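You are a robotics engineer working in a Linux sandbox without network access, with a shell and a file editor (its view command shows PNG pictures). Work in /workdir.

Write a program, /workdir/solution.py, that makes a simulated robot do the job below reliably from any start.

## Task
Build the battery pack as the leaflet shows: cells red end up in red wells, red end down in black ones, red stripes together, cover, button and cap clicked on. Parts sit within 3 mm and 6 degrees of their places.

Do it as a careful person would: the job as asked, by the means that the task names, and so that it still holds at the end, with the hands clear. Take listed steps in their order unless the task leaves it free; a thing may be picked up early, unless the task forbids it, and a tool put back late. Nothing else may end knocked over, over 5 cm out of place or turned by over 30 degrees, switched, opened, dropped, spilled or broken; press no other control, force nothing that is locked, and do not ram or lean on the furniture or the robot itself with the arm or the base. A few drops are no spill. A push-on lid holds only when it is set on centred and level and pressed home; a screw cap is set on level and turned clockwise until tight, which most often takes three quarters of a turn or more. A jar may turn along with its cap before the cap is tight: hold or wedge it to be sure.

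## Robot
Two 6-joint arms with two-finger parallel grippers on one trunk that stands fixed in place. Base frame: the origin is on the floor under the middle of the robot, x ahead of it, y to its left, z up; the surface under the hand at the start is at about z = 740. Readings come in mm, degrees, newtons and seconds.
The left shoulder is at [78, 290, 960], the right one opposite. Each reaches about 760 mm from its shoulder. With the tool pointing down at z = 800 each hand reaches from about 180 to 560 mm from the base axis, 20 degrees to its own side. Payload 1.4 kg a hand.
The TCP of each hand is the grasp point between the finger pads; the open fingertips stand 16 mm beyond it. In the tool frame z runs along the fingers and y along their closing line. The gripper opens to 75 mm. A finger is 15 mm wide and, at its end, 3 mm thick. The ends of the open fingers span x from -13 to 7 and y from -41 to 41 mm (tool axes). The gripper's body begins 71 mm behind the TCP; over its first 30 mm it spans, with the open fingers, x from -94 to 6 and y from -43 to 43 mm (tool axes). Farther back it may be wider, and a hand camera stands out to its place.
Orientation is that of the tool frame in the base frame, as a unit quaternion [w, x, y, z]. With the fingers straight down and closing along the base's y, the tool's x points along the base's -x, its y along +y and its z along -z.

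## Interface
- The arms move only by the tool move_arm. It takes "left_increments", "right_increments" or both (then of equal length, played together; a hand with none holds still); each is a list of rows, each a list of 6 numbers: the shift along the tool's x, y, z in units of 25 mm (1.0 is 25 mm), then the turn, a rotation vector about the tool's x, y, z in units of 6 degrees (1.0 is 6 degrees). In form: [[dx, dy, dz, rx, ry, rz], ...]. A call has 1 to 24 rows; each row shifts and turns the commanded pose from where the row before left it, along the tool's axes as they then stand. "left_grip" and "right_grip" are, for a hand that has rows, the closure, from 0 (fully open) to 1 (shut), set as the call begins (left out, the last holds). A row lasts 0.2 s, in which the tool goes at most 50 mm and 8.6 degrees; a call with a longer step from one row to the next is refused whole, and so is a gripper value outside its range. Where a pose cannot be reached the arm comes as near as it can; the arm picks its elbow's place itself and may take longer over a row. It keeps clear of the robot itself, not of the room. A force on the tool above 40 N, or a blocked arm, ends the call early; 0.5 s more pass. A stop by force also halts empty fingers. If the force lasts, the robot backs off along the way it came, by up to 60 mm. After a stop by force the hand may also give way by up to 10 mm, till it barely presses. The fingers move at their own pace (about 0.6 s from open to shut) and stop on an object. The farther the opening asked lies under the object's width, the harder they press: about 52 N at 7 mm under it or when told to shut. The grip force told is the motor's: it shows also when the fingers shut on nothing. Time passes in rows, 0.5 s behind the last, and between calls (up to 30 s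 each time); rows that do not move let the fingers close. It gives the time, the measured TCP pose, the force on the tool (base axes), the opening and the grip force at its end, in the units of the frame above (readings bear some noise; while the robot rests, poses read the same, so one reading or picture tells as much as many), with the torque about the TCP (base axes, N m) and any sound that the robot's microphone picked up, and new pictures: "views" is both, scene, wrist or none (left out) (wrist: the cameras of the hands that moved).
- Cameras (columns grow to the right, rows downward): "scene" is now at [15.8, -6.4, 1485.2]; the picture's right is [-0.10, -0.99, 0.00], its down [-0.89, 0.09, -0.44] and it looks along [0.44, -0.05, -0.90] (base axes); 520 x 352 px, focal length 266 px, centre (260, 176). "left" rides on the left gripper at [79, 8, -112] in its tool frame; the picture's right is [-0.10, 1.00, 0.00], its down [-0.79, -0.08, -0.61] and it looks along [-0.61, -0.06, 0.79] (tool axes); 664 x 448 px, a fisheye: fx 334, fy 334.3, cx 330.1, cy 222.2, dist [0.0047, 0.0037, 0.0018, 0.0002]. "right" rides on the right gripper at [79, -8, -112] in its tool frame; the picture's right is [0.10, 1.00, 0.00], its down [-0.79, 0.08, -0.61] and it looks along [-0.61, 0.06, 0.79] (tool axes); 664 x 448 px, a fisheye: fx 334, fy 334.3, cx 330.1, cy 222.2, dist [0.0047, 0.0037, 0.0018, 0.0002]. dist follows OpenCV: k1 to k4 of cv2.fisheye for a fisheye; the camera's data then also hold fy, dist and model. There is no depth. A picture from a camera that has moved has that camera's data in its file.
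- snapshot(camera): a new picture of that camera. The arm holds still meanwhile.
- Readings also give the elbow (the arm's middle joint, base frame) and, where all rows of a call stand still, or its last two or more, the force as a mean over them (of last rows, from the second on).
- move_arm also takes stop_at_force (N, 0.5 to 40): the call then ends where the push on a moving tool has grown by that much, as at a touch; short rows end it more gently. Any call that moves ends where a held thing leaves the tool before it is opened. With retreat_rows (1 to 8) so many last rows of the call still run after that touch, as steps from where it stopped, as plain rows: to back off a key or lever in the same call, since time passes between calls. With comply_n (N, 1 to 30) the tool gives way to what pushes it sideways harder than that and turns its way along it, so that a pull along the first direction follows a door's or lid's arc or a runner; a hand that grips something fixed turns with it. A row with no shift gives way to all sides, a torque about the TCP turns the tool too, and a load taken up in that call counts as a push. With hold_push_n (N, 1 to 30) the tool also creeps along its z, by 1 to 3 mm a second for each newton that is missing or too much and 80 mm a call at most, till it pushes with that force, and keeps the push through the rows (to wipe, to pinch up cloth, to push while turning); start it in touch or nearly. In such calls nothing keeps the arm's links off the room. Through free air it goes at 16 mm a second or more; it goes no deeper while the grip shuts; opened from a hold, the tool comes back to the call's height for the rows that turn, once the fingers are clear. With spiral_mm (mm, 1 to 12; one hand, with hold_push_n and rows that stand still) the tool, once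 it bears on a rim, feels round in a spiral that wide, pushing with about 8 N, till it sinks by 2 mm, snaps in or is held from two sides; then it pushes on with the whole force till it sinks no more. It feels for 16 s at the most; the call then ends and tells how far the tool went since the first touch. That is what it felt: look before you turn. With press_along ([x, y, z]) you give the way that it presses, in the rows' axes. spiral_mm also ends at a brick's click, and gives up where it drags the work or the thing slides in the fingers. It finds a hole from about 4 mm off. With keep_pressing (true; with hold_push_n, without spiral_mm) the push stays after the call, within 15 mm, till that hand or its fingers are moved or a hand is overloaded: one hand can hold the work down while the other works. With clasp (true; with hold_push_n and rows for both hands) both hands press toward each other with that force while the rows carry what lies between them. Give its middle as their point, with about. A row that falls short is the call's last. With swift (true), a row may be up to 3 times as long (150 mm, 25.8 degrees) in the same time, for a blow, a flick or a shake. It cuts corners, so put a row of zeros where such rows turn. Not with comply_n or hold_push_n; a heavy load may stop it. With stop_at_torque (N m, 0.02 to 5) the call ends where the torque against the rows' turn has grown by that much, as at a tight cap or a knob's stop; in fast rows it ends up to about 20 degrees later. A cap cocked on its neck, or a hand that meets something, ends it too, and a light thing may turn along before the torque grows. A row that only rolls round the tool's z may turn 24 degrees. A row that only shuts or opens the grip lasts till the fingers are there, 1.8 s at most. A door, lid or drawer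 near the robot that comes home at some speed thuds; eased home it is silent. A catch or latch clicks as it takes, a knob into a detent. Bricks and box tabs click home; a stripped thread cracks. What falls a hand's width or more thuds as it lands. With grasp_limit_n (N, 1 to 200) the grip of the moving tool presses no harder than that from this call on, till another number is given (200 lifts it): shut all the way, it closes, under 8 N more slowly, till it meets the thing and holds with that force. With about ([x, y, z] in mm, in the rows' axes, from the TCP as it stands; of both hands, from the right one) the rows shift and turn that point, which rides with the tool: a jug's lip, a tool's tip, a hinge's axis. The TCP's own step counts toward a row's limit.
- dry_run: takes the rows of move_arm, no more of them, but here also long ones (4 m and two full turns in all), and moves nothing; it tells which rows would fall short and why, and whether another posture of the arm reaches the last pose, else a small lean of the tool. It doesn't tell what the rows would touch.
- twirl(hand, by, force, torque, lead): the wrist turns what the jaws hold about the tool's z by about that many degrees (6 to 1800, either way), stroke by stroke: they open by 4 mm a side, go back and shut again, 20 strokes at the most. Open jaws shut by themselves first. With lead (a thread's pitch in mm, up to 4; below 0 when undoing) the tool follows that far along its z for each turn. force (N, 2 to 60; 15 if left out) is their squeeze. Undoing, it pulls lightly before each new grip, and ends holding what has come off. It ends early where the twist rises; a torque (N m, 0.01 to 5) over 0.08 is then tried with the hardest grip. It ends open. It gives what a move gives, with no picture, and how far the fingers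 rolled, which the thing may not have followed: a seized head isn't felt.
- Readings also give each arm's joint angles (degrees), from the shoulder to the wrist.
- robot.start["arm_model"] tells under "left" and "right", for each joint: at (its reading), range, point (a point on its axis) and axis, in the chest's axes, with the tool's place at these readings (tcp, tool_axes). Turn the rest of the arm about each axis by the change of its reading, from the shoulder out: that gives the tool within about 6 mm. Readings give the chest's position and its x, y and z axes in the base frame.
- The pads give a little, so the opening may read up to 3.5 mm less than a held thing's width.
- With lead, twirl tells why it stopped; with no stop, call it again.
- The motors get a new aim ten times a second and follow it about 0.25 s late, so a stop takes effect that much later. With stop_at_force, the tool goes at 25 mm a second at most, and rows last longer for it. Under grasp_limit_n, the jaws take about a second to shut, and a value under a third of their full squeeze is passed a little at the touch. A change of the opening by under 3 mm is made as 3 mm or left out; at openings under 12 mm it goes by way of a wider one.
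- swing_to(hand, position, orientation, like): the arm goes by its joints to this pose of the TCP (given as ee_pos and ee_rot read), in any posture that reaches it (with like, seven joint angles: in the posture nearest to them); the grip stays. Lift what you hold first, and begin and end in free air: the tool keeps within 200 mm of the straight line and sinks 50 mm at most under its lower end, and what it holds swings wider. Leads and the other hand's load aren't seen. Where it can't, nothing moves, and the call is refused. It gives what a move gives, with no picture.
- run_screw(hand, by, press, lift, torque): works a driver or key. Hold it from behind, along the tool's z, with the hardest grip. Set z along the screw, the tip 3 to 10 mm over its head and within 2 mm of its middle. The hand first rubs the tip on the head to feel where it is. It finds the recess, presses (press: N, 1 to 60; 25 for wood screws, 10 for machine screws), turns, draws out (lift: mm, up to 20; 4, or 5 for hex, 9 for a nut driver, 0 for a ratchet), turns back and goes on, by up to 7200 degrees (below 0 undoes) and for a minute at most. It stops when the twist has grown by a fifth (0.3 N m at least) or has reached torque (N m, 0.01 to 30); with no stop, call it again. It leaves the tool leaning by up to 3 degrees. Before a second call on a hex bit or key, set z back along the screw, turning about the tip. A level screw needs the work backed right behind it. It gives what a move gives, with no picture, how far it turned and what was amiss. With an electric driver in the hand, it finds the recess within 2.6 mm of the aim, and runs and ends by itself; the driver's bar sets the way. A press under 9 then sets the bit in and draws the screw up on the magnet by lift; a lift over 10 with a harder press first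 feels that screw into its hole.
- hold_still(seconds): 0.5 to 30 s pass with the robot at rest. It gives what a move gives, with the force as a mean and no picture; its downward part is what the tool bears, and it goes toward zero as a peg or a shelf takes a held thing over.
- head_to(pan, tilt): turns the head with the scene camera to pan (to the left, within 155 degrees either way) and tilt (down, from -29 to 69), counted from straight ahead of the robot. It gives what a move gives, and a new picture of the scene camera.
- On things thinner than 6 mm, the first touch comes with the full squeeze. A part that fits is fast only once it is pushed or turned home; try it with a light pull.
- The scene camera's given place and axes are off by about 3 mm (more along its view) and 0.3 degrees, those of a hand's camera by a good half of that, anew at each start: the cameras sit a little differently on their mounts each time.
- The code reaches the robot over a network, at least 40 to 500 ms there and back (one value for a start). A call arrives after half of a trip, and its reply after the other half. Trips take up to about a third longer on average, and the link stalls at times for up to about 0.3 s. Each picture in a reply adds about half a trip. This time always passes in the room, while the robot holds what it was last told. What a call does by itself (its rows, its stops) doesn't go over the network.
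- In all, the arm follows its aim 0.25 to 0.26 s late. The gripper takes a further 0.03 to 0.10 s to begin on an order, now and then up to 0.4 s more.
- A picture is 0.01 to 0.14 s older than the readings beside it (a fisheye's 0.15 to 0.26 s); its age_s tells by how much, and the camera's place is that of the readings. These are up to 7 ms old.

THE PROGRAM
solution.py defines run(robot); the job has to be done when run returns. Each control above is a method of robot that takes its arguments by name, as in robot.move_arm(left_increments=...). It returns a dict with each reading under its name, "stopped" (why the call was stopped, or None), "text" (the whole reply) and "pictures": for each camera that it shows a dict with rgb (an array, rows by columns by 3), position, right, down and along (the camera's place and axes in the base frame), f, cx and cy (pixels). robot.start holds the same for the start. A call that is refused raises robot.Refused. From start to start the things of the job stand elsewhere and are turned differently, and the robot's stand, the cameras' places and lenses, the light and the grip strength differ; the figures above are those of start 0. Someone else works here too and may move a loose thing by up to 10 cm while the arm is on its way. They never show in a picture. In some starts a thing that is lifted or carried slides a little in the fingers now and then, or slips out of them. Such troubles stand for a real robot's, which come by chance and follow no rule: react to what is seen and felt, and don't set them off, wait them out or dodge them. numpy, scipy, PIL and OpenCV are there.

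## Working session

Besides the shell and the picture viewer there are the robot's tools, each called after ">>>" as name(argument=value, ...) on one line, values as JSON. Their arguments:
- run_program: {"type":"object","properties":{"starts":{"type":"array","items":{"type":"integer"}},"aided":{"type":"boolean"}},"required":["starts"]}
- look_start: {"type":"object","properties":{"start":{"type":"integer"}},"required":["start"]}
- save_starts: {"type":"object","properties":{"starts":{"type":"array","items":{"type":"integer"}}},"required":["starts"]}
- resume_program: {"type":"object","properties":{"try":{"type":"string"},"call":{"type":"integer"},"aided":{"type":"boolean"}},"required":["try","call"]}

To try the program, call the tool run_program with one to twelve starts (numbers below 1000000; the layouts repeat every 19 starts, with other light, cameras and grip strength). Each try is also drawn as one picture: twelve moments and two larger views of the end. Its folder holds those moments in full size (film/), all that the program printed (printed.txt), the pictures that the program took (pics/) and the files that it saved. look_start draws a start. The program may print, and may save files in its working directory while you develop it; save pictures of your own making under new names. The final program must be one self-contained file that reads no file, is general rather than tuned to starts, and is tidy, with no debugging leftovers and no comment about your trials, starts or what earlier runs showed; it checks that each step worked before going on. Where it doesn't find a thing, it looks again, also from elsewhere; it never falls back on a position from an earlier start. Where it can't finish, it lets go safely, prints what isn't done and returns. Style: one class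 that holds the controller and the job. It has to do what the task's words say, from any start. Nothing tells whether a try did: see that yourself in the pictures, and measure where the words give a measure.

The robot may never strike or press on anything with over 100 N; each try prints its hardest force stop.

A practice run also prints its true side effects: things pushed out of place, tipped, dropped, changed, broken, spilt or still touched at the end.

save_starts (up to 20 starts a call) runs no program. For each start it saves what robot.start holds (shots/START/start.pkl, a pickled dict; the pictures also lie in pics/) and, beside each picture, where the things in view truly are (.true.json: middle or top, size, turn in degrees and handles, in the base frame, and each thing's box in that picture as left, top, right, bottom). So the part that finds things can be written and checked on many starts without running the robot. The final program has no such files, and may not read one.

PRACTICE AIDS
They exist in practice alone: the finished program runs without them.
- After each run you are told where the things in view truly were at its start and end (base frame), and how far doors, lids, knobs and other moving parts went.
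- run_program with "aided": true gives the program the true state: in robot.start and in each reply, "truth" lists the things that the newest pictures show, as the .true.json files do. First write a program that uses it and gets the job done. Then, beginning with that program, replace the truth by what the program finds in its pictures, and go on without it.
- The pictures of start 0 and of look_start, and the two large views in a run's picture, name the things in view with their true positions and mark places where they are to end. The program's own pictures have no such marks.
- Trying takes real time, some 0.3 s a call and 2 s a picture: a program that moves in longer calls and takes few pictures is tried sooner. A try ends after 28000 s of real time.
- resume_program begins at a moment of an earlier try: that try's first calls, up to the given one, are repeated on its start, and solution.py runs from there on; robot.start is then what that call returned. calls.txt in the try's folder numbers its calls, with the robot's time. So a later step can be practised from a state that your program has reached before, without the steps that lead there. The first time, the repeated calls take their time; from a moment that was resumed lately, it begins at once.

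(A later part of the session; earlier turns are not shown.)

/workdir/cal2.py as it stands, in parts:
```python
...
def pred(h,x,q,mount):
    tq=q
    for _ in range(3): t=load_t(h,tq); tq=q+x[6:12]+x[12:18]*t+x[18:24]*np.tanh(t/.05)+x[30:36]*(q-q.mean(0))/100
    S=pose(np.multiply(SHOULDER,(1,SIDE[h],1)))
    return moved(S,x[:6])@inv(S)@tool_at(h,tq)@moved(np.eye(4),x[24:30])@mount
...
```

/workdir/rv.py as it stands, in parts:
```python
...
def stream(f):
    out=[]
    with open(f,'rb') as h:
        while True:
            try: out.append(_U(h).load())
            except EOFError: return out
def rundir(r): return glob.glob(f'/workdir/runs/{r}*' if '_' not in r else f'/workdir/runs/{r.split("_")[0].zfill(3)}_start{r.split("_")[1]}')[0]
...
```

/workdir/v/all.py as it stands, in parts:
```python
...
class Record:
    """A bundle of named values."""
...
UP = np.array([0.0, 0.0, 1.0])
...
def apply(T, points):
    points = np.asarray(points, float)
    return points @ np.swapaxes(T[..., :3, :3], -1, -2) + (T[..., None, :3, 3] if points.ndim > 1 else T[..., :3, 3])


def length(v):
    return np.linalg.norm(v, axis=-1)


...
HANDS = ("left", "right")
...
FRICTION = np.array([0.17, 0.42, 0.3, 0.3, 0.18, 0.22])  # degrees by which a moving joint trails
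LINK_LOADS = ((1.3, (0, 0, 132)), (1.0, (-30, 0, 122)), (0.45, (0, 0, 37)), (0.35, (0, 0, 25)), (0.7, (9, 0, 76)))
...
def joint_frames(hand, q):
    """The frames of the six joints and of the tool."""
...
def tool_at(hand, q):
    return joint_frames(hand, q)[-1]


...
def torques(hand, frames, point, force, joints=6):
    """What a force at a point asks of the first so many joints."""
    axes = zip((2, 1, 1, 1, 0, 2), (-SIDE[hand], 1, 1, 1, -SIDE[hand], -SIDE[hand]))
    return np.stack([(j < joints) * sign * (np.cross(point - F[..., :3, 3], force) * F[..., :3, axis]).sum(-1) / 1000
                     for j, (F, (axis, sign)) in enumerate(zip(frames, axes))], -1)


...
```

View /workdir/v/a.png

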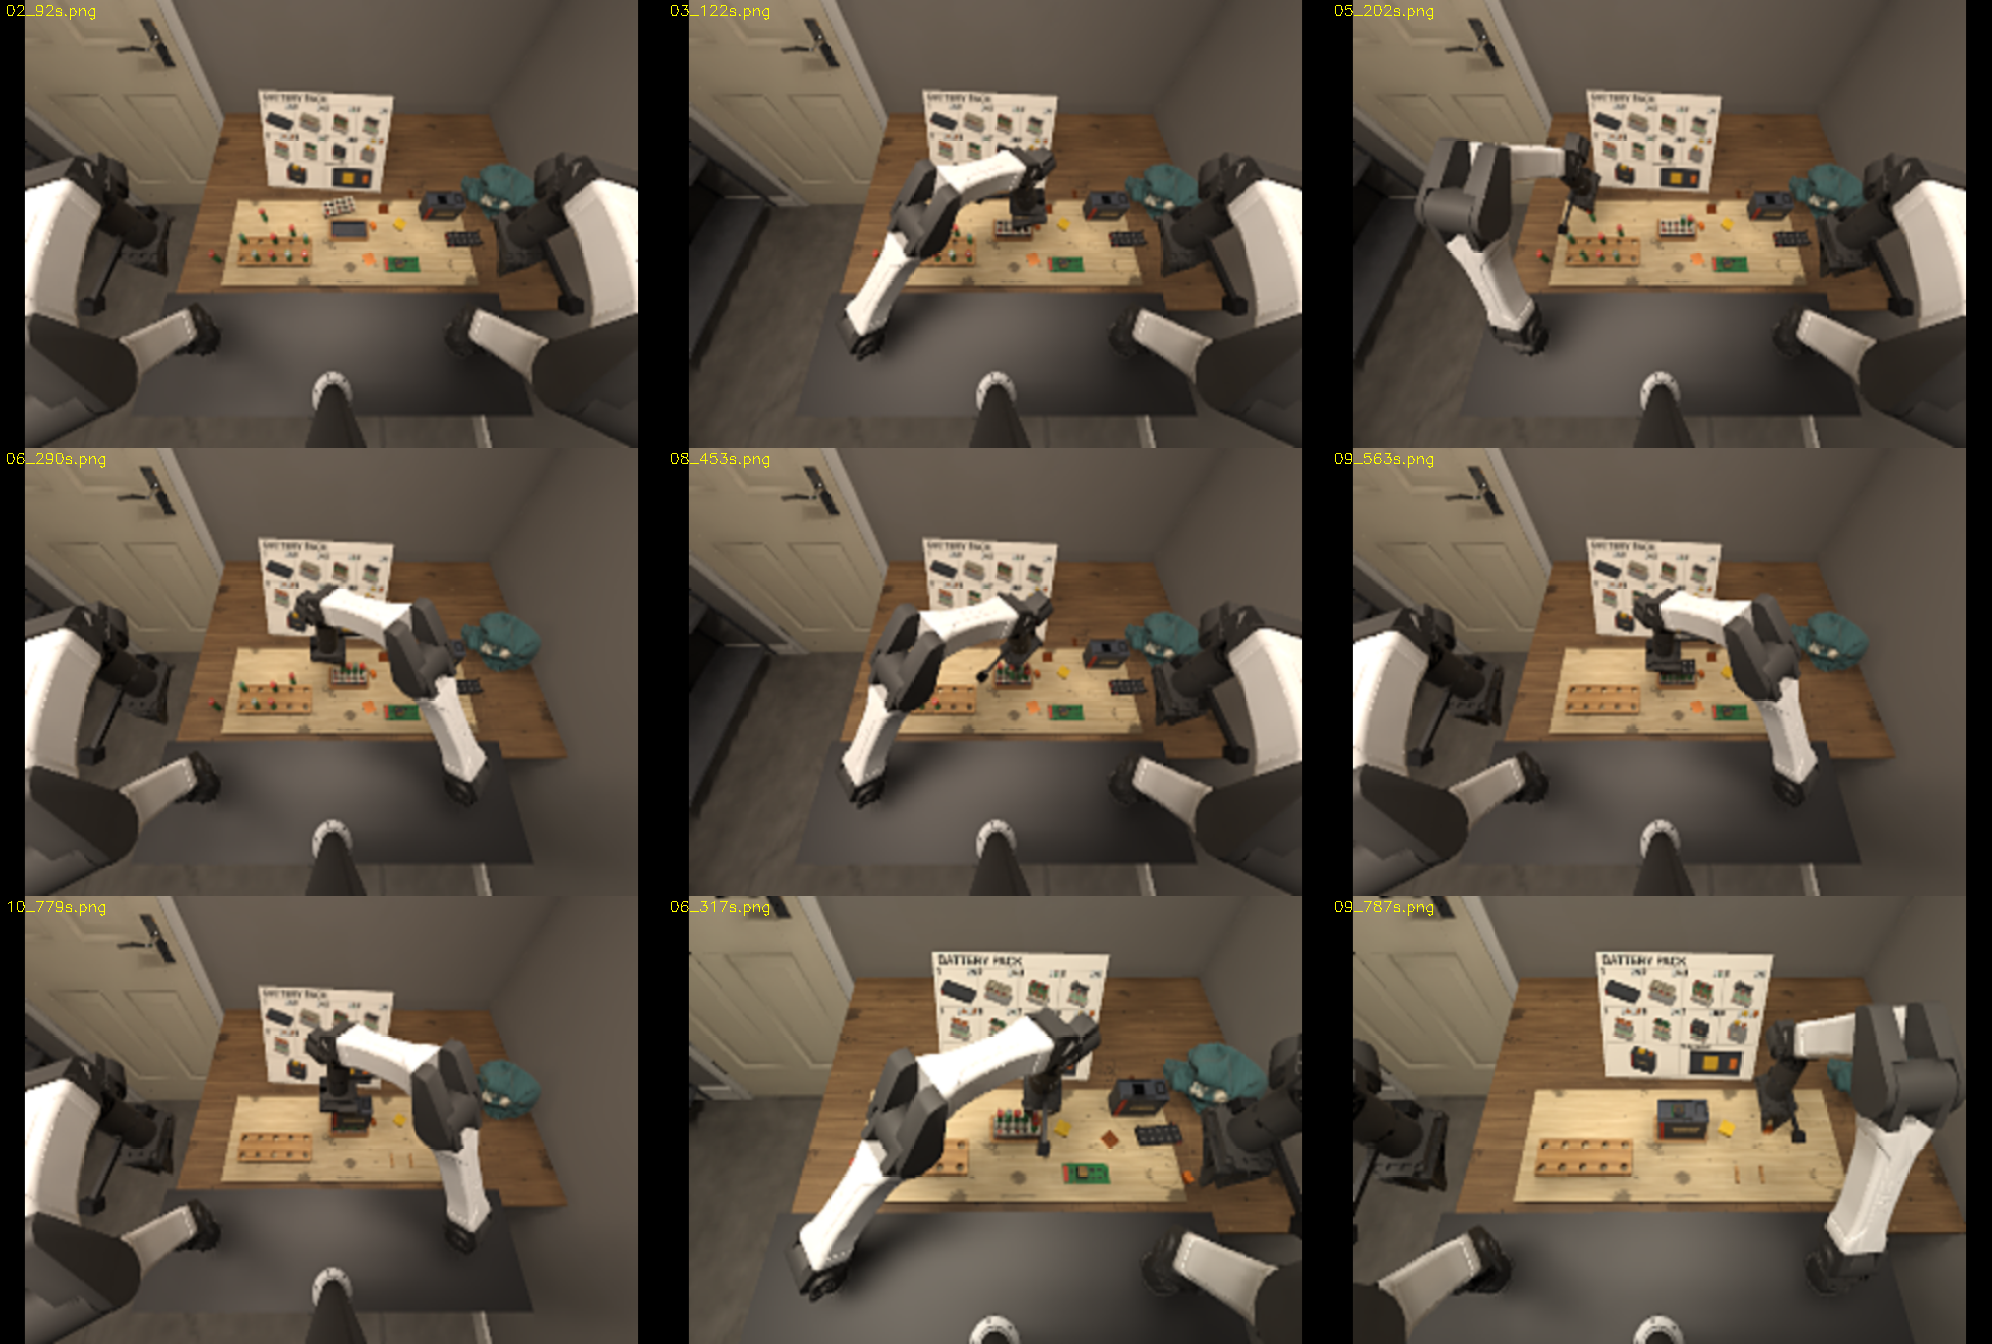

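```bash
cd /workdir && grep -E "look . 0\.[0-5]" runs/014_start{0,4}/log.txt | cut -c1-130; sed -n '/== seat 15/,/== seat 17/p' runs/014_start4/log.txt | cut -c1-150
```

```text
runs/014_start0/log.txt:32 117s   look l 0.48/669 jump [-0.3  0.1 -0.1] 
runs/014_start0/log.txt:172 481s   look r 0.42/620 jump [ 0.4  0.5 -0.2] 
runs/014_start0/log.txt:204 567s   look r 0.58/295 jump [0.3 0.  0.4] held 0.90/0.76 [ 1.1  0.1 -1.1  0.6 -3.3  0.3]
runs/014_start0/log.txt:222 608s   look r 0.37/456 jump [ 0.8 -1.1 -0.5] 
runs/014_start0/log.txt:238 657s   look r 0.45/381 jump [-2.2 -0.2 -0.1] 
runs/014_start4/log.txt:32 122s   look l 0.40/609 jump [ 1.1  0.6 -0.3] 
runs/014_start4/log.txt:189 566s   look r 0.36/507 jump [ 1.  -0.5 -0.3] held 0.75/0.88 [ 1.6  0.  -1.7  0.3  0.  -0.1]
runs/014_start4/log.txt:192 571s   look r 0.31/978 jump [-0. -0.  0.] 
runs/014_start4/log.txt:233 689s   look r 0.56/216 jump [-0.  -0.4  0.1] held 0.84/0.69 [-0.4  0.1  1.2 -0.   0.1  0.3]
runs/014_start4/log.txt:257 749s   look r 0.45/453 jump [ 0.2  0.2 -0.1] 
runs/014_start4/log.txt:273 800s   look r 0.46/347 jump [ 1.1  0.3 -0.8] 
246 722s == seat 15 circuit board
246 722s TAKE circuit board right grasp 7 w 25.3 skew 0 seats True cost 3.3 [ 165.1 -115.     9. ]
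247 726s   look r 0.82/106 jump [-1.1 -0.4  1. ] 
247 726s   refit CIRCUIT 0.86/544/0.88 [ 0.2 -0.8  1.1  0.2  0.1 -0.1] 
248 728s   glide miss [-4.  -0.2 -0. ] F [-1  0  0]
248 728s   look r 0.80/71 jump [-0.  -0.1 -0.6] 
248 728s   refit CIRCUIT 0.83/527/0.84 [-0.3 -0.3 -0.1 -0.3 -0.1  0.1] 
249 730s   glide miss [-3.5 -0.2  0.2] F [0 1 0]
250 732s   jaws 0.0 -> 25.1, 51 N
251 734s   glide miss [-1.2  0.3  1.7] F [-1  0 -1]
251 734s   look r 0.86/92 jump [ 0.3 -0.2  0.2] held 0.86/0.85 [-0.4  0.1 -0.6 -0.   0.   0.1]
251 734s INSERT 15
252 738s   look r 0.86/136 jump [ 0.8 -0.1  0.6] held 0.85/0.87 [-0.4  0.1 -0.6  0.   0.1  0.1]
252 738s   refit CARRIER 0.66/58/nan [-0.6  0.1 -0.   0.2 -0.   0.4] 
253 741s   glide miss [-1.9 -1.1  0.1] F [-1  0  1]
253 741s   look r 0.86/139 jump [-0.8  0.4 -0.7] held 0.84/0.86 [-0.3  0.1 -0.7  0.   0.1  0.1]
253 741s   refit CARRIER 0.59/48/nan [ 0.2 -0.  -0.   0.1 -0.   0.3] 
254 744s   glide miss [-0.8 -0.   3.3] F [1 1 2]
254 744s   look r 0.80/160 jump [0.1 0.1 0.2] held 0.85/0.86 [-0.3  0.1 -0.7 -0.   0.1  0.1]
254 744s  lower True height 0.5 off [-0.1 -0.6]
256 747s   jaws 33.3 -> 32.9, 0 N
257 749s   glide miss [-1.2 -1.   1. ] F [ 0  0 -1]
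257 749s   look r 0.45/453 jump [ 0.2  0.2 -0.1] 
257 749s   refit CIRCUIT 0.85/534/0.94 [-0.6  0.6  1.2  0.   0.  -0.5] 
257 749s == seat 16 cover
257 749s TAKE cover right grasp 7 w 57 skew 0 seats True cost 1.8 [314.9  65.8  -0.1]
258 754s   look r 0.93/55 jump [-0.3  1.4 -0.6] 
258 754s   refit COVER 0.71/741/0.97 [-0.7 -0.3  0.5 -0.2  0.1  0.2] 
259 756s   glide miss [-3.2 -0.6  0.2] F [0 0 0]
259 756s   look r 0.94/55 jump [ 0.2 -0.3  0.1] 
259 756s   refit COVER 0.71/770/0.95 [ 0.2 -0.2  0.  -0.  -0.1  0. ] 
260 759s   glide miss [-2.4  0.6  0.3] F [0 0 1]
261 761s   jaws 0.0 -> 56.4, 51 N
262 763s   glide miss [-3.5  1.3 -1.3] F [ 0  0 -1]
262 763s   look r 0.95/40 jump [-0.2 -1.  -0. ] held 0.64/0.87 [-0.5 -0.2  0.1  0.3  0.  -0.1]
262 763s INSERT 16
263 769s   look r 0.87/97 jump [-0.3  0.3 -0.2] held 0.69/0.81 [-0.5 -0.2  0.1  0.3 -0.1 -0.1]
263 769s   refit TRAY 0.91/39/nan [ 1.5 -0.9 -0.   0.   0.  -0.8] 
264 772s   glide miss [-2.8 -0.3 -3. ] F [-1 -1  0]
264 772s   look r 0.89/81 jump [-0.4  0.7  0.4] held 0.66/0.79 [-0.5 -0.2  0.1  0.3 -0.1 -0.2]
264 772s   refit TRAY 0.90/36/nan [ 0.3 -0.  -0.   0.   0.  -0.2] 
265 775s   glide miss [-2.3 -0.  -1.5] F [1 0 0]
265 775s   look r 0.74/87 jump [ 0.1  0.  -0.1] held 0.68/0.80 [-0.3 -0.2  0.2  0.3  0.1 -0.2]
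266 779s   glide miss [-2.5 -0.1 -1.4] F [ 0 -1  0]
266 779s   look r 0.64/96 jump [-0.1 -0.1  0.4] held 0.67/0.80 [-0.4 -0.2  0.2  0.3  0.  -0.1]
267 782s   glide miss [-1.8 -0.6 -1.3] F [ 0  0 -2]
267 782s   look r 0.67/106 jump [ 1.8  0.3 -1.1] held 0.68/0.79 [-0.3 -0.3  0.2  0.3  0.1 -0.1]
268 786s   glide miss [-2.8  0.9 -1.9] F [0 0 0]
268 786s   look r 0.78/88 jump [ 1.6 -1.3 -0.1] held 0.64/0.79 [-0.3 -0.3  0.2  0.3  0.1 -0.1]
269 790s   glide miss [-1.4 -0.2  4.9] F [1 1 3]
269 790s   look r 0.73/105 jump [0.1 0.  0.2] held 0.65/0.78 [-0.4 -0.3  0.2  0.3  0.1 -0.2]
269 790s  lower True height 2.1 off [ 0.2 -1.5]
270 794s   push 30 N moved [ 0.5  1.5 -0.7  0.2 -0.4 -0. ] F [2 2 2]
270 794s   look r 0.69/114 jump [-3.7  0.1  1.5] held 0.63/0.80 [-0.3 -0.3  0.1  0.3  0.2 -0.2]
272 797s   jaws 65.0 -> 65.4, 0 N
273 800s   glide miss [-1.1 -0.2  0.7] F [0 0 0]
273 800s   look r 0.46/347 jump [ 1.1  0.3 -0.8] 
273 800s   refit COVER 0.76/700/0.94 [-1.2  1.9  2.4 -0.9 -0.8  0.1] 
273 800s == seat 17 button
```

```bash
cd /workdir && cat jl.py; cat > t2.py <<'E'
from rv import *
np.set_printoptions(precision=2)
for r in ('14_0','14_4','14_10','15_3','15_5'):
    d=rundir(r); P=stream(d+'/plays.pkl'); log=open(d+'/log.txt').read().split('\n')
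    bad={int(l.split()[0]) for l in log if l and l[0].isdigit() and ('lower' in l or 'push' in l or 'jaws' in l or 'press' in l)}
    for h in HANDS:
        X=[];Y=[]
        for p in P:
            if p['hand']!=h or p['n'] in bad or len(p['rows'])<3: continue
            q=np.vstack([p['q0'],p['rows']]); lag=q[-1]-p['q1']
            if abs(lag).max()>2: continue
            mv=q[-1]-q[max(0,len(q)-4)]
            X.append(mv); Y.append(lag)
        X,Y=np.array(X),np.array(Y)
        if len(X)<10: continue
        out=[]
        for j in range(6):
            up,dn=X[:,j]>.4,X[:,j]<-.4
            out.append('%5.2f±%.2f %5.2f±%.2f'%(np.median(Y[up,j]),Y[up,j].std(),np.median(Y[dn,j]),Y[dn,j].std()))
        print(r,h[0],len(X),' | '.join(out))
E
python t2.py 2>/dev/null
```

```text
from rv import *
d=rundir(sys.argv[1]); P=stream(d+'/plays.pkl')
np.set_printoptions(suppress=True,precision=2,linewidth=220)
for hand in HANDS:
    pp=[p for p in P if p['hand']==hand]
    ims=[]
    for j in range(6):
        im=np.full((300,420,3),255,'u1')
        for g in np.arange(-1,1.01,.25): cv2.line(im,(0,int(150-g*130)),(420,int(150-g*130)),(220,220,220) if g else (0,0,0))
        cv2.line(im,(210,0),(210,300),(0,0,0))
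        for p in pp:
            rows=np.vstack([p['q0'],p['rows']]); lag=rows[-1,j]-p['q1'][j]
            # final monotone run of the command
            dd=np.diff(rows[1:,j]) if len(rows)>2 else np.array([p['q1'][j]-p['q0'][j]])
            s=np.sign(dd[-1]); run=0
            for x in dd[::-1]:
                if np.sign(x)!=s: break
                run+=x
            x=210+np.sign(run)*60*np.log10(1+abs(run)*10)
            cv2.circle(im,(int(x),int(150-lag*130)),3,(0,0,255) if p['held'] else (255,0,0),-1)
            cv2.putText(im,str(p['n']),(int(x)+3,int(150-lag*130)),0,.3,(0,0,0))
        cv2.putText(im,'%s j%d'%(hand,j+1),(3,14),0,.5,(0,0,0)); ims.append(im)
    tile(ims,3,'v/%s.png'%hand)
14_0 l 59  0.27±0.10 -0.07±0.23 |  0.40±0.23 -0.08±0.24 |  0.11±0.26 -0.56±0.43 |  0.21±0.24 -0.24±0.20 |  0.25±0.12 -0.16±0.23 |  0.32±0.20 -0.20±0.25
14_0 r 115  0.18±0.15 -0.10±0.24 |  0.32±0.25 -0.43±0.25 |  0.13±0.35 -0.34±0.36 |  0.20±0.28 -0.09±0.34 |  0.23±0.14 -0.26±0.12 |  0.31±0.24 -0.16±0.16
14_4 l 70  0.13±0.09 -0.19±0.30 |  0.29±0.20 -0.28±0.29 | -0.05±0.33 -0.67±0.39 |  0.47±0.31  0.12±0.27 |  0.21±0.14 -0.29±0.12 |  0.22±0.20 -0.32±0.24
14_4 r 100  0.02±0.20 -0.36±0.18 |  0.61±0.34 -0.12±0.30 | -0.11±0.30 -0.47±0.34 |  0.20±0.27 -0.19±0.38 |  0.25±0.15 -0.21±0.11 | -0.02±0.17 -0.34±0.19
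14_10 l 91  0.16±0.10 -0.26±0.15 |  0.29±0.24 -0.35±0.20 |  0.14±0.23 -0.37±0.31 |  0.30±0.26 -0.23±0.21 |  0.11±0.06 -0.13±0.17 |  0.16±0.22 -0.26±0.16
14_10 r 44  0.16±0.22 -0.16±0.17 |  0.32±0.38 -0.45±0.35 |  0.32±0.43 -0.03±0.70 |  0.14±0.37 -0.48±0.40 |  0.21±0.18 -0.18±0.11 |  0.24±0.27 -0.12±0.20
15_3 r 17  0.25±0.13 -0.17±0.10 |  0.37±0.21 -0.30±0.25 | -0.16±0.51 -0.10±0.39 |  0.02±0.41 -0.22±0.32 |  0.24±0.14 -0.27±0.05 |  0.17±0.11 -0.24±0.10
15_5 r 14  0.12±0.11 -0.13±0.08 |  0.25±0.32 -0.18±0.41 | -0.03±0.28  0.02±0.38 |  0.15±0.28 -0.15±0.42 |  0.43±0.09 -0.19±0.15 |  0.08±0.14 -0.18±0.12
```

```bash
cd /workdir && cat > t3.py <<'E'
from rv import *
np.set_printoptions(precision=2)
def data(r):
    d=rundir(r); P=stream(d+'/plays.pkl'); log=open(d+'/log.txt').read().split('\n')
    bad={int(l.split()[0]) for l in log if l and l[0].isdigit() and ('push' in l or 'jaws' in l or 'press' in l)}
    low={int(l.split()[0]) for l in log if l and l[0].isdigit() and ' lower' in l}
    gl={int(l.split()[0]) for l in log if l and l[0].isdigit() and 'glide' in l}
    for h in HANDS:
        out=[]; cmd=None
        for p in P:
            if p['hand']!=h: continue
            if cmd is not None and p['n'] not in bad and len(p['rows'])>1:
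                lead=np.clip((cmd-p['q0'])/FRICTION,-1,1); q=p['q0']
                for row in p['rows']:
                    dl=np.clip(lead+(row-q-FRICTION*lead)/(0.08+FRICTION),-1,1); q=row-FRICTION*dl; lead=dl
                lag=p['rows'][-1]-p['q1']; F=joint_frames(h,q)
                load=sum(torques(h,F,apply(F[j],c),-9.81*m*UP,j+1) for j,(m,c) in enumerate(LINK_LOADS,1))
                down=(tool_at(h,q)-tool_at(h,p['q0']))[2,3]<-3
                if abs(lag).max()<1.6 and p['n'] not in low: out.append(Record(q=q,lead=lead,lag=lag,load=load,fine=p['n'] in gl and down,h=h,n=p['n'],held=p['held']))
            cmd=p['rows'][-1]
        if len(out)>30: yield out
D=[o for r in ('14_0','14_4','14_10') for o in data(r)]
def evaluate(name,pred):
    E=[]
    for o in D:
        for k,s in enumerate(o):
            if s.fine and k>7:
                e=s.lag-pred(o[:k],s); E.append((tool_at(s.h,s.q-e)-tool_at(s.h,s.q))[:3,3])
    E=np.array(E); print('%-30s'%name,len(E),'mean',E.mean(0),'rms',np.sqrt((E**2).mean(0)),'median lateral %.2f'%np.median(length(E[:,:2])))
if __name__=='__main__':
    evaluate('now',lambda o,s:FRICTION*s.lead)
    for g in (.1,.2,.35,.5,.7):
        def ema(o,s):
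            b=0
            for a in o: b=b+g*(a.lag-FRICTION*a.lead-b)
            return FRICTION*s.lead+b
        evaluate('ema %g'%g,ema)
        def emaf(o,s):
            b=0
            for a in o:
                if a.fine: b=b+g*(a.lag-FRICTION*a.lead-b)
            return FRICTION*s.lead+b
        evaluate('ema fine %g'%g,emaf)
    for forget in (1,.95,.85):
      for sf in (0.01,.1):
        def rls(o,s):
            w=forget**np.arange(len(o))[::-1]; out=[]
            for j in range(6):
                A=np.array([(1,a.lead[j]) for a in o]); y=np.array([a.lag[j]-FRICTION[j]*a.lead[j] for a in o])
                x=np.linalg.solve((A.T*w)@A/.2**2+np.diag([1/.2**2,1/sf**2]),(A.T*w)@y/.2**2); out.append(x@(1,s.lead[j]))
            return FRICTION*s.lead+out
        evaluate('rls %g %g'%(forget,sf),rls)
E
python t3.py 2>/dev/null
```

```text
now                            217 mean [-0.97  0.02 -0.99] rms [1.51 0.98 2.13] median lateral 1.46
ema 0.1                        217 mean [-0.1   0.   -0.25] rms [0.91 0.82 1.76] median lateral 0.97
ema fine 0.1                   217 mean [-0.25  0.06 -0.17] rms [0.94 0.85 1.81] median lateral 0.99
ema 0.2                        217 mean [-0.04 -0.01 -0.2 ] rms [0.94 0.82 1.74] median lateral 0.98
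ema fine 0.2                   217 mean [-0.14  0.04 -0.05] rms [0.9  0.87 1.75] median lateral 1.00
ema 0.35                       217 mean [-0.01 -0.02 -0.17] rms [0.99 0.83 1.77] median lateral 1.02
ema fine 0.35                  217 mean [-0.1   0.03  0.  ] rms [0.93 0.9  1.77] median lateral 1.06
ema 0.5                        217 mean [ 0.02 -0.04 -0.13] rms [1.04 0.86 1.82] median lateral 1.09
ema fine 0.5                   217 mean [-0.07  0.03  0.03] rms [0.99 0.93 1.83] median lateral 1.04
ema 0.7                        217 mean [ 0.05 -0.05 -0.06] rms [1.12 0.92 1.86] median lateral 1.20
ema fine 0.7                   217 mean [-0.05  0.02  0.04] rms [1.08 0.98 1.95] median lateral 1.08
rls 1 0.01                     217 mean [-0.17 -0.01 -0.26] rms [0.98 0.84 1.85] median lateral 1.05
rls 1 0.1                      217 mean [-0.15  0.01  0.03] rms [0.94 0.85 1.79] median lateral 0.98
rls 0.95 0.01                  217 mean [-0.14 -0.   -0.26] rms [0.92 0.82 1.79] median lateral 0.99
rls 0.95 0.1                   217 mean [-0.12  0.01  0.01] rms [0.88 0.82 1.73] median lateral 0.93
rls 0.85 0.01                  217 mean [-0.17 -0.   -0.3 ] rms [0.93 0.81 1.75] median lateral 0.97
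rls 0.85 0.1                   217 mean [-0.14 -0.   -0.07] rms [0.93 0.8  1.71] median lateral 0.88
```

```bash
cd /workdir && for s in 0 4 10; do echo "--- $s"; sed -n '/== seat 11/,/== seat 15/p' runs/014_start$s/log.txt | grep -E "TAKE|lower|push|SETB|refit (NARROW|WIDE|CARR).*" | awk '/TAKE/{t=0} {t++; if (!(/refit/ && (t==2||t==3))) print}' | grep -v "refit CARRIER" | cut -c1-140| sed 's/  */ /g' | head -42; done
```

```text
--- 0
159 445s TAKE contact carrier right grasp 103 w 5.2 skew 0 seats True cost 6.4 [367.1 -17.7 0.1]
169 476s lower True height -0.3 off [ 0.3 -0.9]
172 481s TAKE narrow bus bar right grasp 6 w 1.2 skew 0 seats True cost 6.8 [68.1 68.6 -0.2]
180 504s lower True height 0.5 off [ 0.3 -1.2]
183 509s refit NARROW_BAR 0.91/156/nan [-1.3 -0.3 -0.9 -1.4 0.6 0.4] 
183 509s TAKE wide bus bar right grasp 6 w 1.2 skew 0 seats True cost 8.2 [341.6 143.4 -13.1]
191 534s lower True height -0.8 off [ 0.2 -0.9]
194 539s TAKE wide bus bar right grasp 4 w 1.2 skew 0 seats True cost 8.5 [241.2 -26.9 0.2]
204 567s lower False height 11.5 off [2.4 7.9]
205 572s push 5 N moved [-8.2 0. -7.8 -0.1 2.2 0.2] F [0 0 0]
208 577s lower True height 0.6 off [-1.1 -0.7]
--- 4
180 536s TAKE contact carrier right grasp 7 w 47.6 skew 0 seats True cost 3.8 [383.4 -31.8 -0.1]
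189 566s lower True height -0.3 off [0.5 0.6]
192 571s TAKE narrow bus bar right grasp 6 w 1.2 skew -16 seats True cost 9.6 [239.1 148. -12.3]
200 596s lower False height 11.9 off [ 0.8 -3.2]
201 600s push 5 N moved [-6.7 1. -9.1 -0.2 1.3 0.1] F [3 4 1]
204 606s lower False height 2.2 off [-1.8 -1.4]
205 610s push 5 N moved [-1.6 0.3 -3.2 -0.6 0.1 0.2] F [-2 -4 2]
206 612s lower True height -0.8 off [ 0. -0.1]
209 617s refit NARROW_BAR 0.93/163/nan [-0.6 -0.3 -1.2 -1.3 -0.8 0.1] 
209 617s TAKE wide bus bar right grasp 4 w 1.2 skew 0 seats True cost 7.1 [ 64.2 -94.9 0.1]
218 644s lower False height 3.0 off [ 0.7 -2.3]
219 648s push 5 N moved [-0.7 -0.7 -2.5 -0.3 -0.1 0.1] F [1 1 2]
220 650s lower True height 0.2 off [-1.5 -0. ]
223 656s TAKE wide bus bar right grasp 7 w 1.2 skew 0 seats True cost 7.6 [128.1 79.7 -0.2]
233 689s lower False height 10.6 off [ 3.6 -6.4]
234 693s push 5 N moved [-6.9 2.9 -7.1 0.4 1.3 0.1] F [-2 0 1]
237 700s lower False height 2.6 off [-2.1 -3.2]
238 704s push 5 N moved [-9.8 0.7 -0.1 -0.1 1.6 -0.2] F [-1 0 4]
241 710s lower False height 2.8 off [ 1.2 -0. ]
242 714s push 5 N moved [-1.9 2.4 -2.3 0.2 -0. 0.2] F [3 2 2]
243 716s lower True height -0.4 off [-0.5 -0.7]
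--- 10
160 411s TAKE contact carrier right grasp 9 w 47.6 skew 0 seats True cost 7.7 [296.4 142. -5.9]
163 422s SETBACK the narrow bus bar is not where it was
166 435s TAKE contact carrier right grasp 69 w 5.2 skew 0 seats True cost 8.6 [295.2 141.6 -4.5]
175 460s lower True height -0.9 off [-1. -0.5]
178 465s TAKE narrow bus bar right grasp 2 w 1.2 skew -16 seats True cost 11.1 [340.4 -23.3 -0.1]
186 486s lower False height 2.9 off [-0.7 -2.1]
187 489s push 5 N moved [-2.3 -1.9 -3. -0.7 -0.1 0.3] F [-3 -6 3]
188 491s lower True height 0.7 off [-0.5 0.3]
191 495s refit NARROW_BAR 0.94/142/1.00 [ 0. 0.3 0.8 1.1 0.3 -0.3] 
191 495s TAKE wide bus bar right grasp 4 w 1.2 skew 0 seats True cost 7.4 [336. -86.2 0.7]
199 517s lower True height 0.4 off [-1.2 0.3]
202 521s TAKE wide bus bar right grasp 0 w 1.2 skew 0 seats False cost 18.0 [127.7 120.6 -2.9]
213 542s SETBACK the arm did not get there
218 553s TAKE wide bus bar left grasp 7 w 1.2 skew 0 seats True cost 7.1 [96.4 80.2 0.5]
228 580s lower False height 13.7 off [-0.3 -1.5]
229 584s push 5 N moved [-2.4 1.5 -8.1 0.3 1.2 -0.3] F [-1 1 0]
232 589s lower False height 6.8 off [-3.1 0.1]
233 592s push 5 N moved [-1.7 0. -2.2 0. 0.2 -0. ] F [ 3 -2 1]
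236 597s lower False height 5.5 off [-0.3 -0.3]
237 600s push 5 N moved [-0.5 1.4 -0.6 0.2 0.3 0.1] F [ 3 -2 2]
240 605s lower False height 5.1 off [-2.3 -0.3]
241 609s push 5 N moved [ 0.9 0.7 0.3 -0.2 0.2 0.2] F [ 3 -3 3]
244 614s lower False height 5.9 off [-1.1 -0.3]
245 617s push 5 N moved [-1.4 2.3 -1. 0.4 0.2 -0. ] F [ 1 -2 3]
248 622s lower False height 6.0 off [-0.8 -0.3]
249 626s push 5 N moved [-1.6 0.2 -0.5 0.3 0.5 0.1] F [-3 1 2]
252 631s lower False height 5.7 off [-0.9 -0.7]
253 634s push 5 N moved [ 0.1 1.2 -1.1 0.5 0.3 -0.2] F [-4 4 3]
256 639s lower False height 6.7 off [1.5 0.6]
257 643s push 5 N moved [-1.3 1.8 -0.6 0.3 0.5 0.2] F [ 4 -3 5]
258 644s SETBACK the wide bus bar does not go in
258 644s SETBACK there is no room to set the wide bus bar down
```

```bash
cd /workdir && sed -n '/^218 /,/^240 /p' runs/014_start10/log.txt | cut -c1-140; SC=3 C=3 W=600 H=500 Z=20 python rv.py 14_10 226 228r 232 236r 248r 256
```

```text
218 553s   glide miss [-0.3 -1.  -1.5] F [1 1 0]
218 553s   look r 0.77/411 jump [-0.6 -0.6 -0.2] 
218 553s   refit bar 0.93/187/1.00 [-0.5 -0.9  0.5  0.6 -0.9 -0.5] 
218 553s TAKE wide bus bar left grasp 7 w 1.2 skew 0 seats True cost 7.1 [96.4 80.2  0.5]
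220 562s   look l 0.76/505 jump [-0.4  1.  -0.3] 
220 562s   refit bar 0.83/199/1.00 [ 0.   0.6 -0.1 -0.1  0.3  0.3] 
221 564s   glide miss [-1.2 -1.5 -1.6] F [ 6 -5  0]
221 564s   look l 0.74/431 jump [-0.4 -0.4  0.1] 
221 564s   refit bar 0.82/180/1.00 [ 0.  -0.2  0.   0.  -0.   0. ] 
222 566s   glide miss [-0.8  0.8 -1.6] F [-2  1  2]
223 567s   jaws 0.0 -> 0.8, 50 N
224 569s   glide miss [-0.2  0.8 -0.7] F [-1  0 -1]
224 569s   look l 0.75/449 jump [-0.9 -1.4 -0.4] held 0.86/0.99 [-1.7 -0.1 -1.  -0.6  1.   0.1]
224 569s INSERT 14
226 576s   look l 0.87/330 jump [ 0.5 -1.8  0.4] held 0.87/0.90 [-1.5 -0.4 -1.7 -0.4  1.5 -0. ]
226 576s   refit CARRIER 0.53/240/0.83 [-0.1 -0.2 -0.1 -0.   0.  -0. ] 
227 578s   glide miss [-0.   0.7  6.4] F [ 1 -1  3]
227 578s   look l 0.89/306 jump [-1.7 -1.   0.2] held 0.85/0.91 [-1.2 -0.5 -2.3 -0.3  2.1 -0.1]
227 578s   refit CARRIER 0.56/238/0.84 [-0.1 -0.1 -0.  -0.  -0.  -0.1] 
228 580s   glide miss [-1.7 -1.  13.7] F [0 0 8]
228 580s   look l 0.79/337 jump [0.3 1.2 0.6] held 0.86/0.88 [-0.8 -0.5 -2.8 -0.2  2.7 -0.2]
228 580s  lower False height 13.7 off [-0.3 -1.5]
229 584s   push 5 N moved [-2.4  1.5 -8.1  0.3  1.2 -0.3] F [-1  1  0]
230 585s   glide miss [1.  0.2 0.8] F [ 2 -1 -1]
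231 586s   glide miss [-1.2  0.8 -0.8] F [0 0 0]
231 586s   look l 0.86/358 jump [ 1.6  1.6 -0.7] held 0.80/0.87 [-0.6 -0.6 -3.3 -0.2  3.1 -0.3]
231 586s   refit CARRIER 0.55/276/0.81 [ 0.1 -0.3  0.  -0.   0.   0.2] 
232 589s   glide miss [0.1 2.3 8.5] F [ 1 -2  6]
232 589s   look l 0.88/343 jump [0.2 0.3 0.7] held 0.82/0.82 [-0.2 -0.7 -4.  -0.1  3.3 -0.1]
232 589s  lower False height 6.8 off [-3.1  0.1]
233 592s   push 5 N moved [-1.7  0.  -2.2  0.   0.2 -0. ] F [ 3 -2  1]
234 593s   glide miss [-0.6  2.5 -0.6] F [ 4 -3 -1]
235 595s   glide miss [-0.8  0.8  0.4] F [-1  0  0]
235 595s   look l 0.87/348 jump [-1.1 -0.9 -0.7] held 0.86/0.84 [-0.2 -0.6 -3.9 -0.2  3.4 -0.2]
235 595s   refit CARRIER 0.57/277/0.84 [ 0.1 -0.3  0.2 -0.   0.  -0.2] 
236 597s   glide miss [-0.3  0.8  7.4] F [ 1 -2  6]
236 597s   look l 0.87/339 jump [-1.5 -0.6  0.7] held 0.86/0.82 [-0.  -0.6 -4.4 -0.2  3.4 -0.2]
236 597s  lower False height 5.5 off [-0.3 -0.3]
237 600s   push 5 N moved [-0.5  1.4 -0.6  0.2  0.3  0.1] F [ 3 -2  2]
238 602s   glide miss [-2.2  1.3 -0.5] F [ 2 -1  0]
239 603s   glide miss [-0.1  1.1 -0.5] F [ 2 -1  0]
239 603s   look l 0.82/366 jump [ 0.3 -1.4 -0.6] held 0.85/0.88 [-0.2 -0.5 -4.4 -0.3  2.1 -0.1]
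239 603s   refit CARRIER 0.55/275/0.79 [ 0.2 -0.3  0.2 -0.  -0.  -0. ] 
240 605s   glide miss [-0.1  0.7  6.4] F [ 1 -1  5]
```

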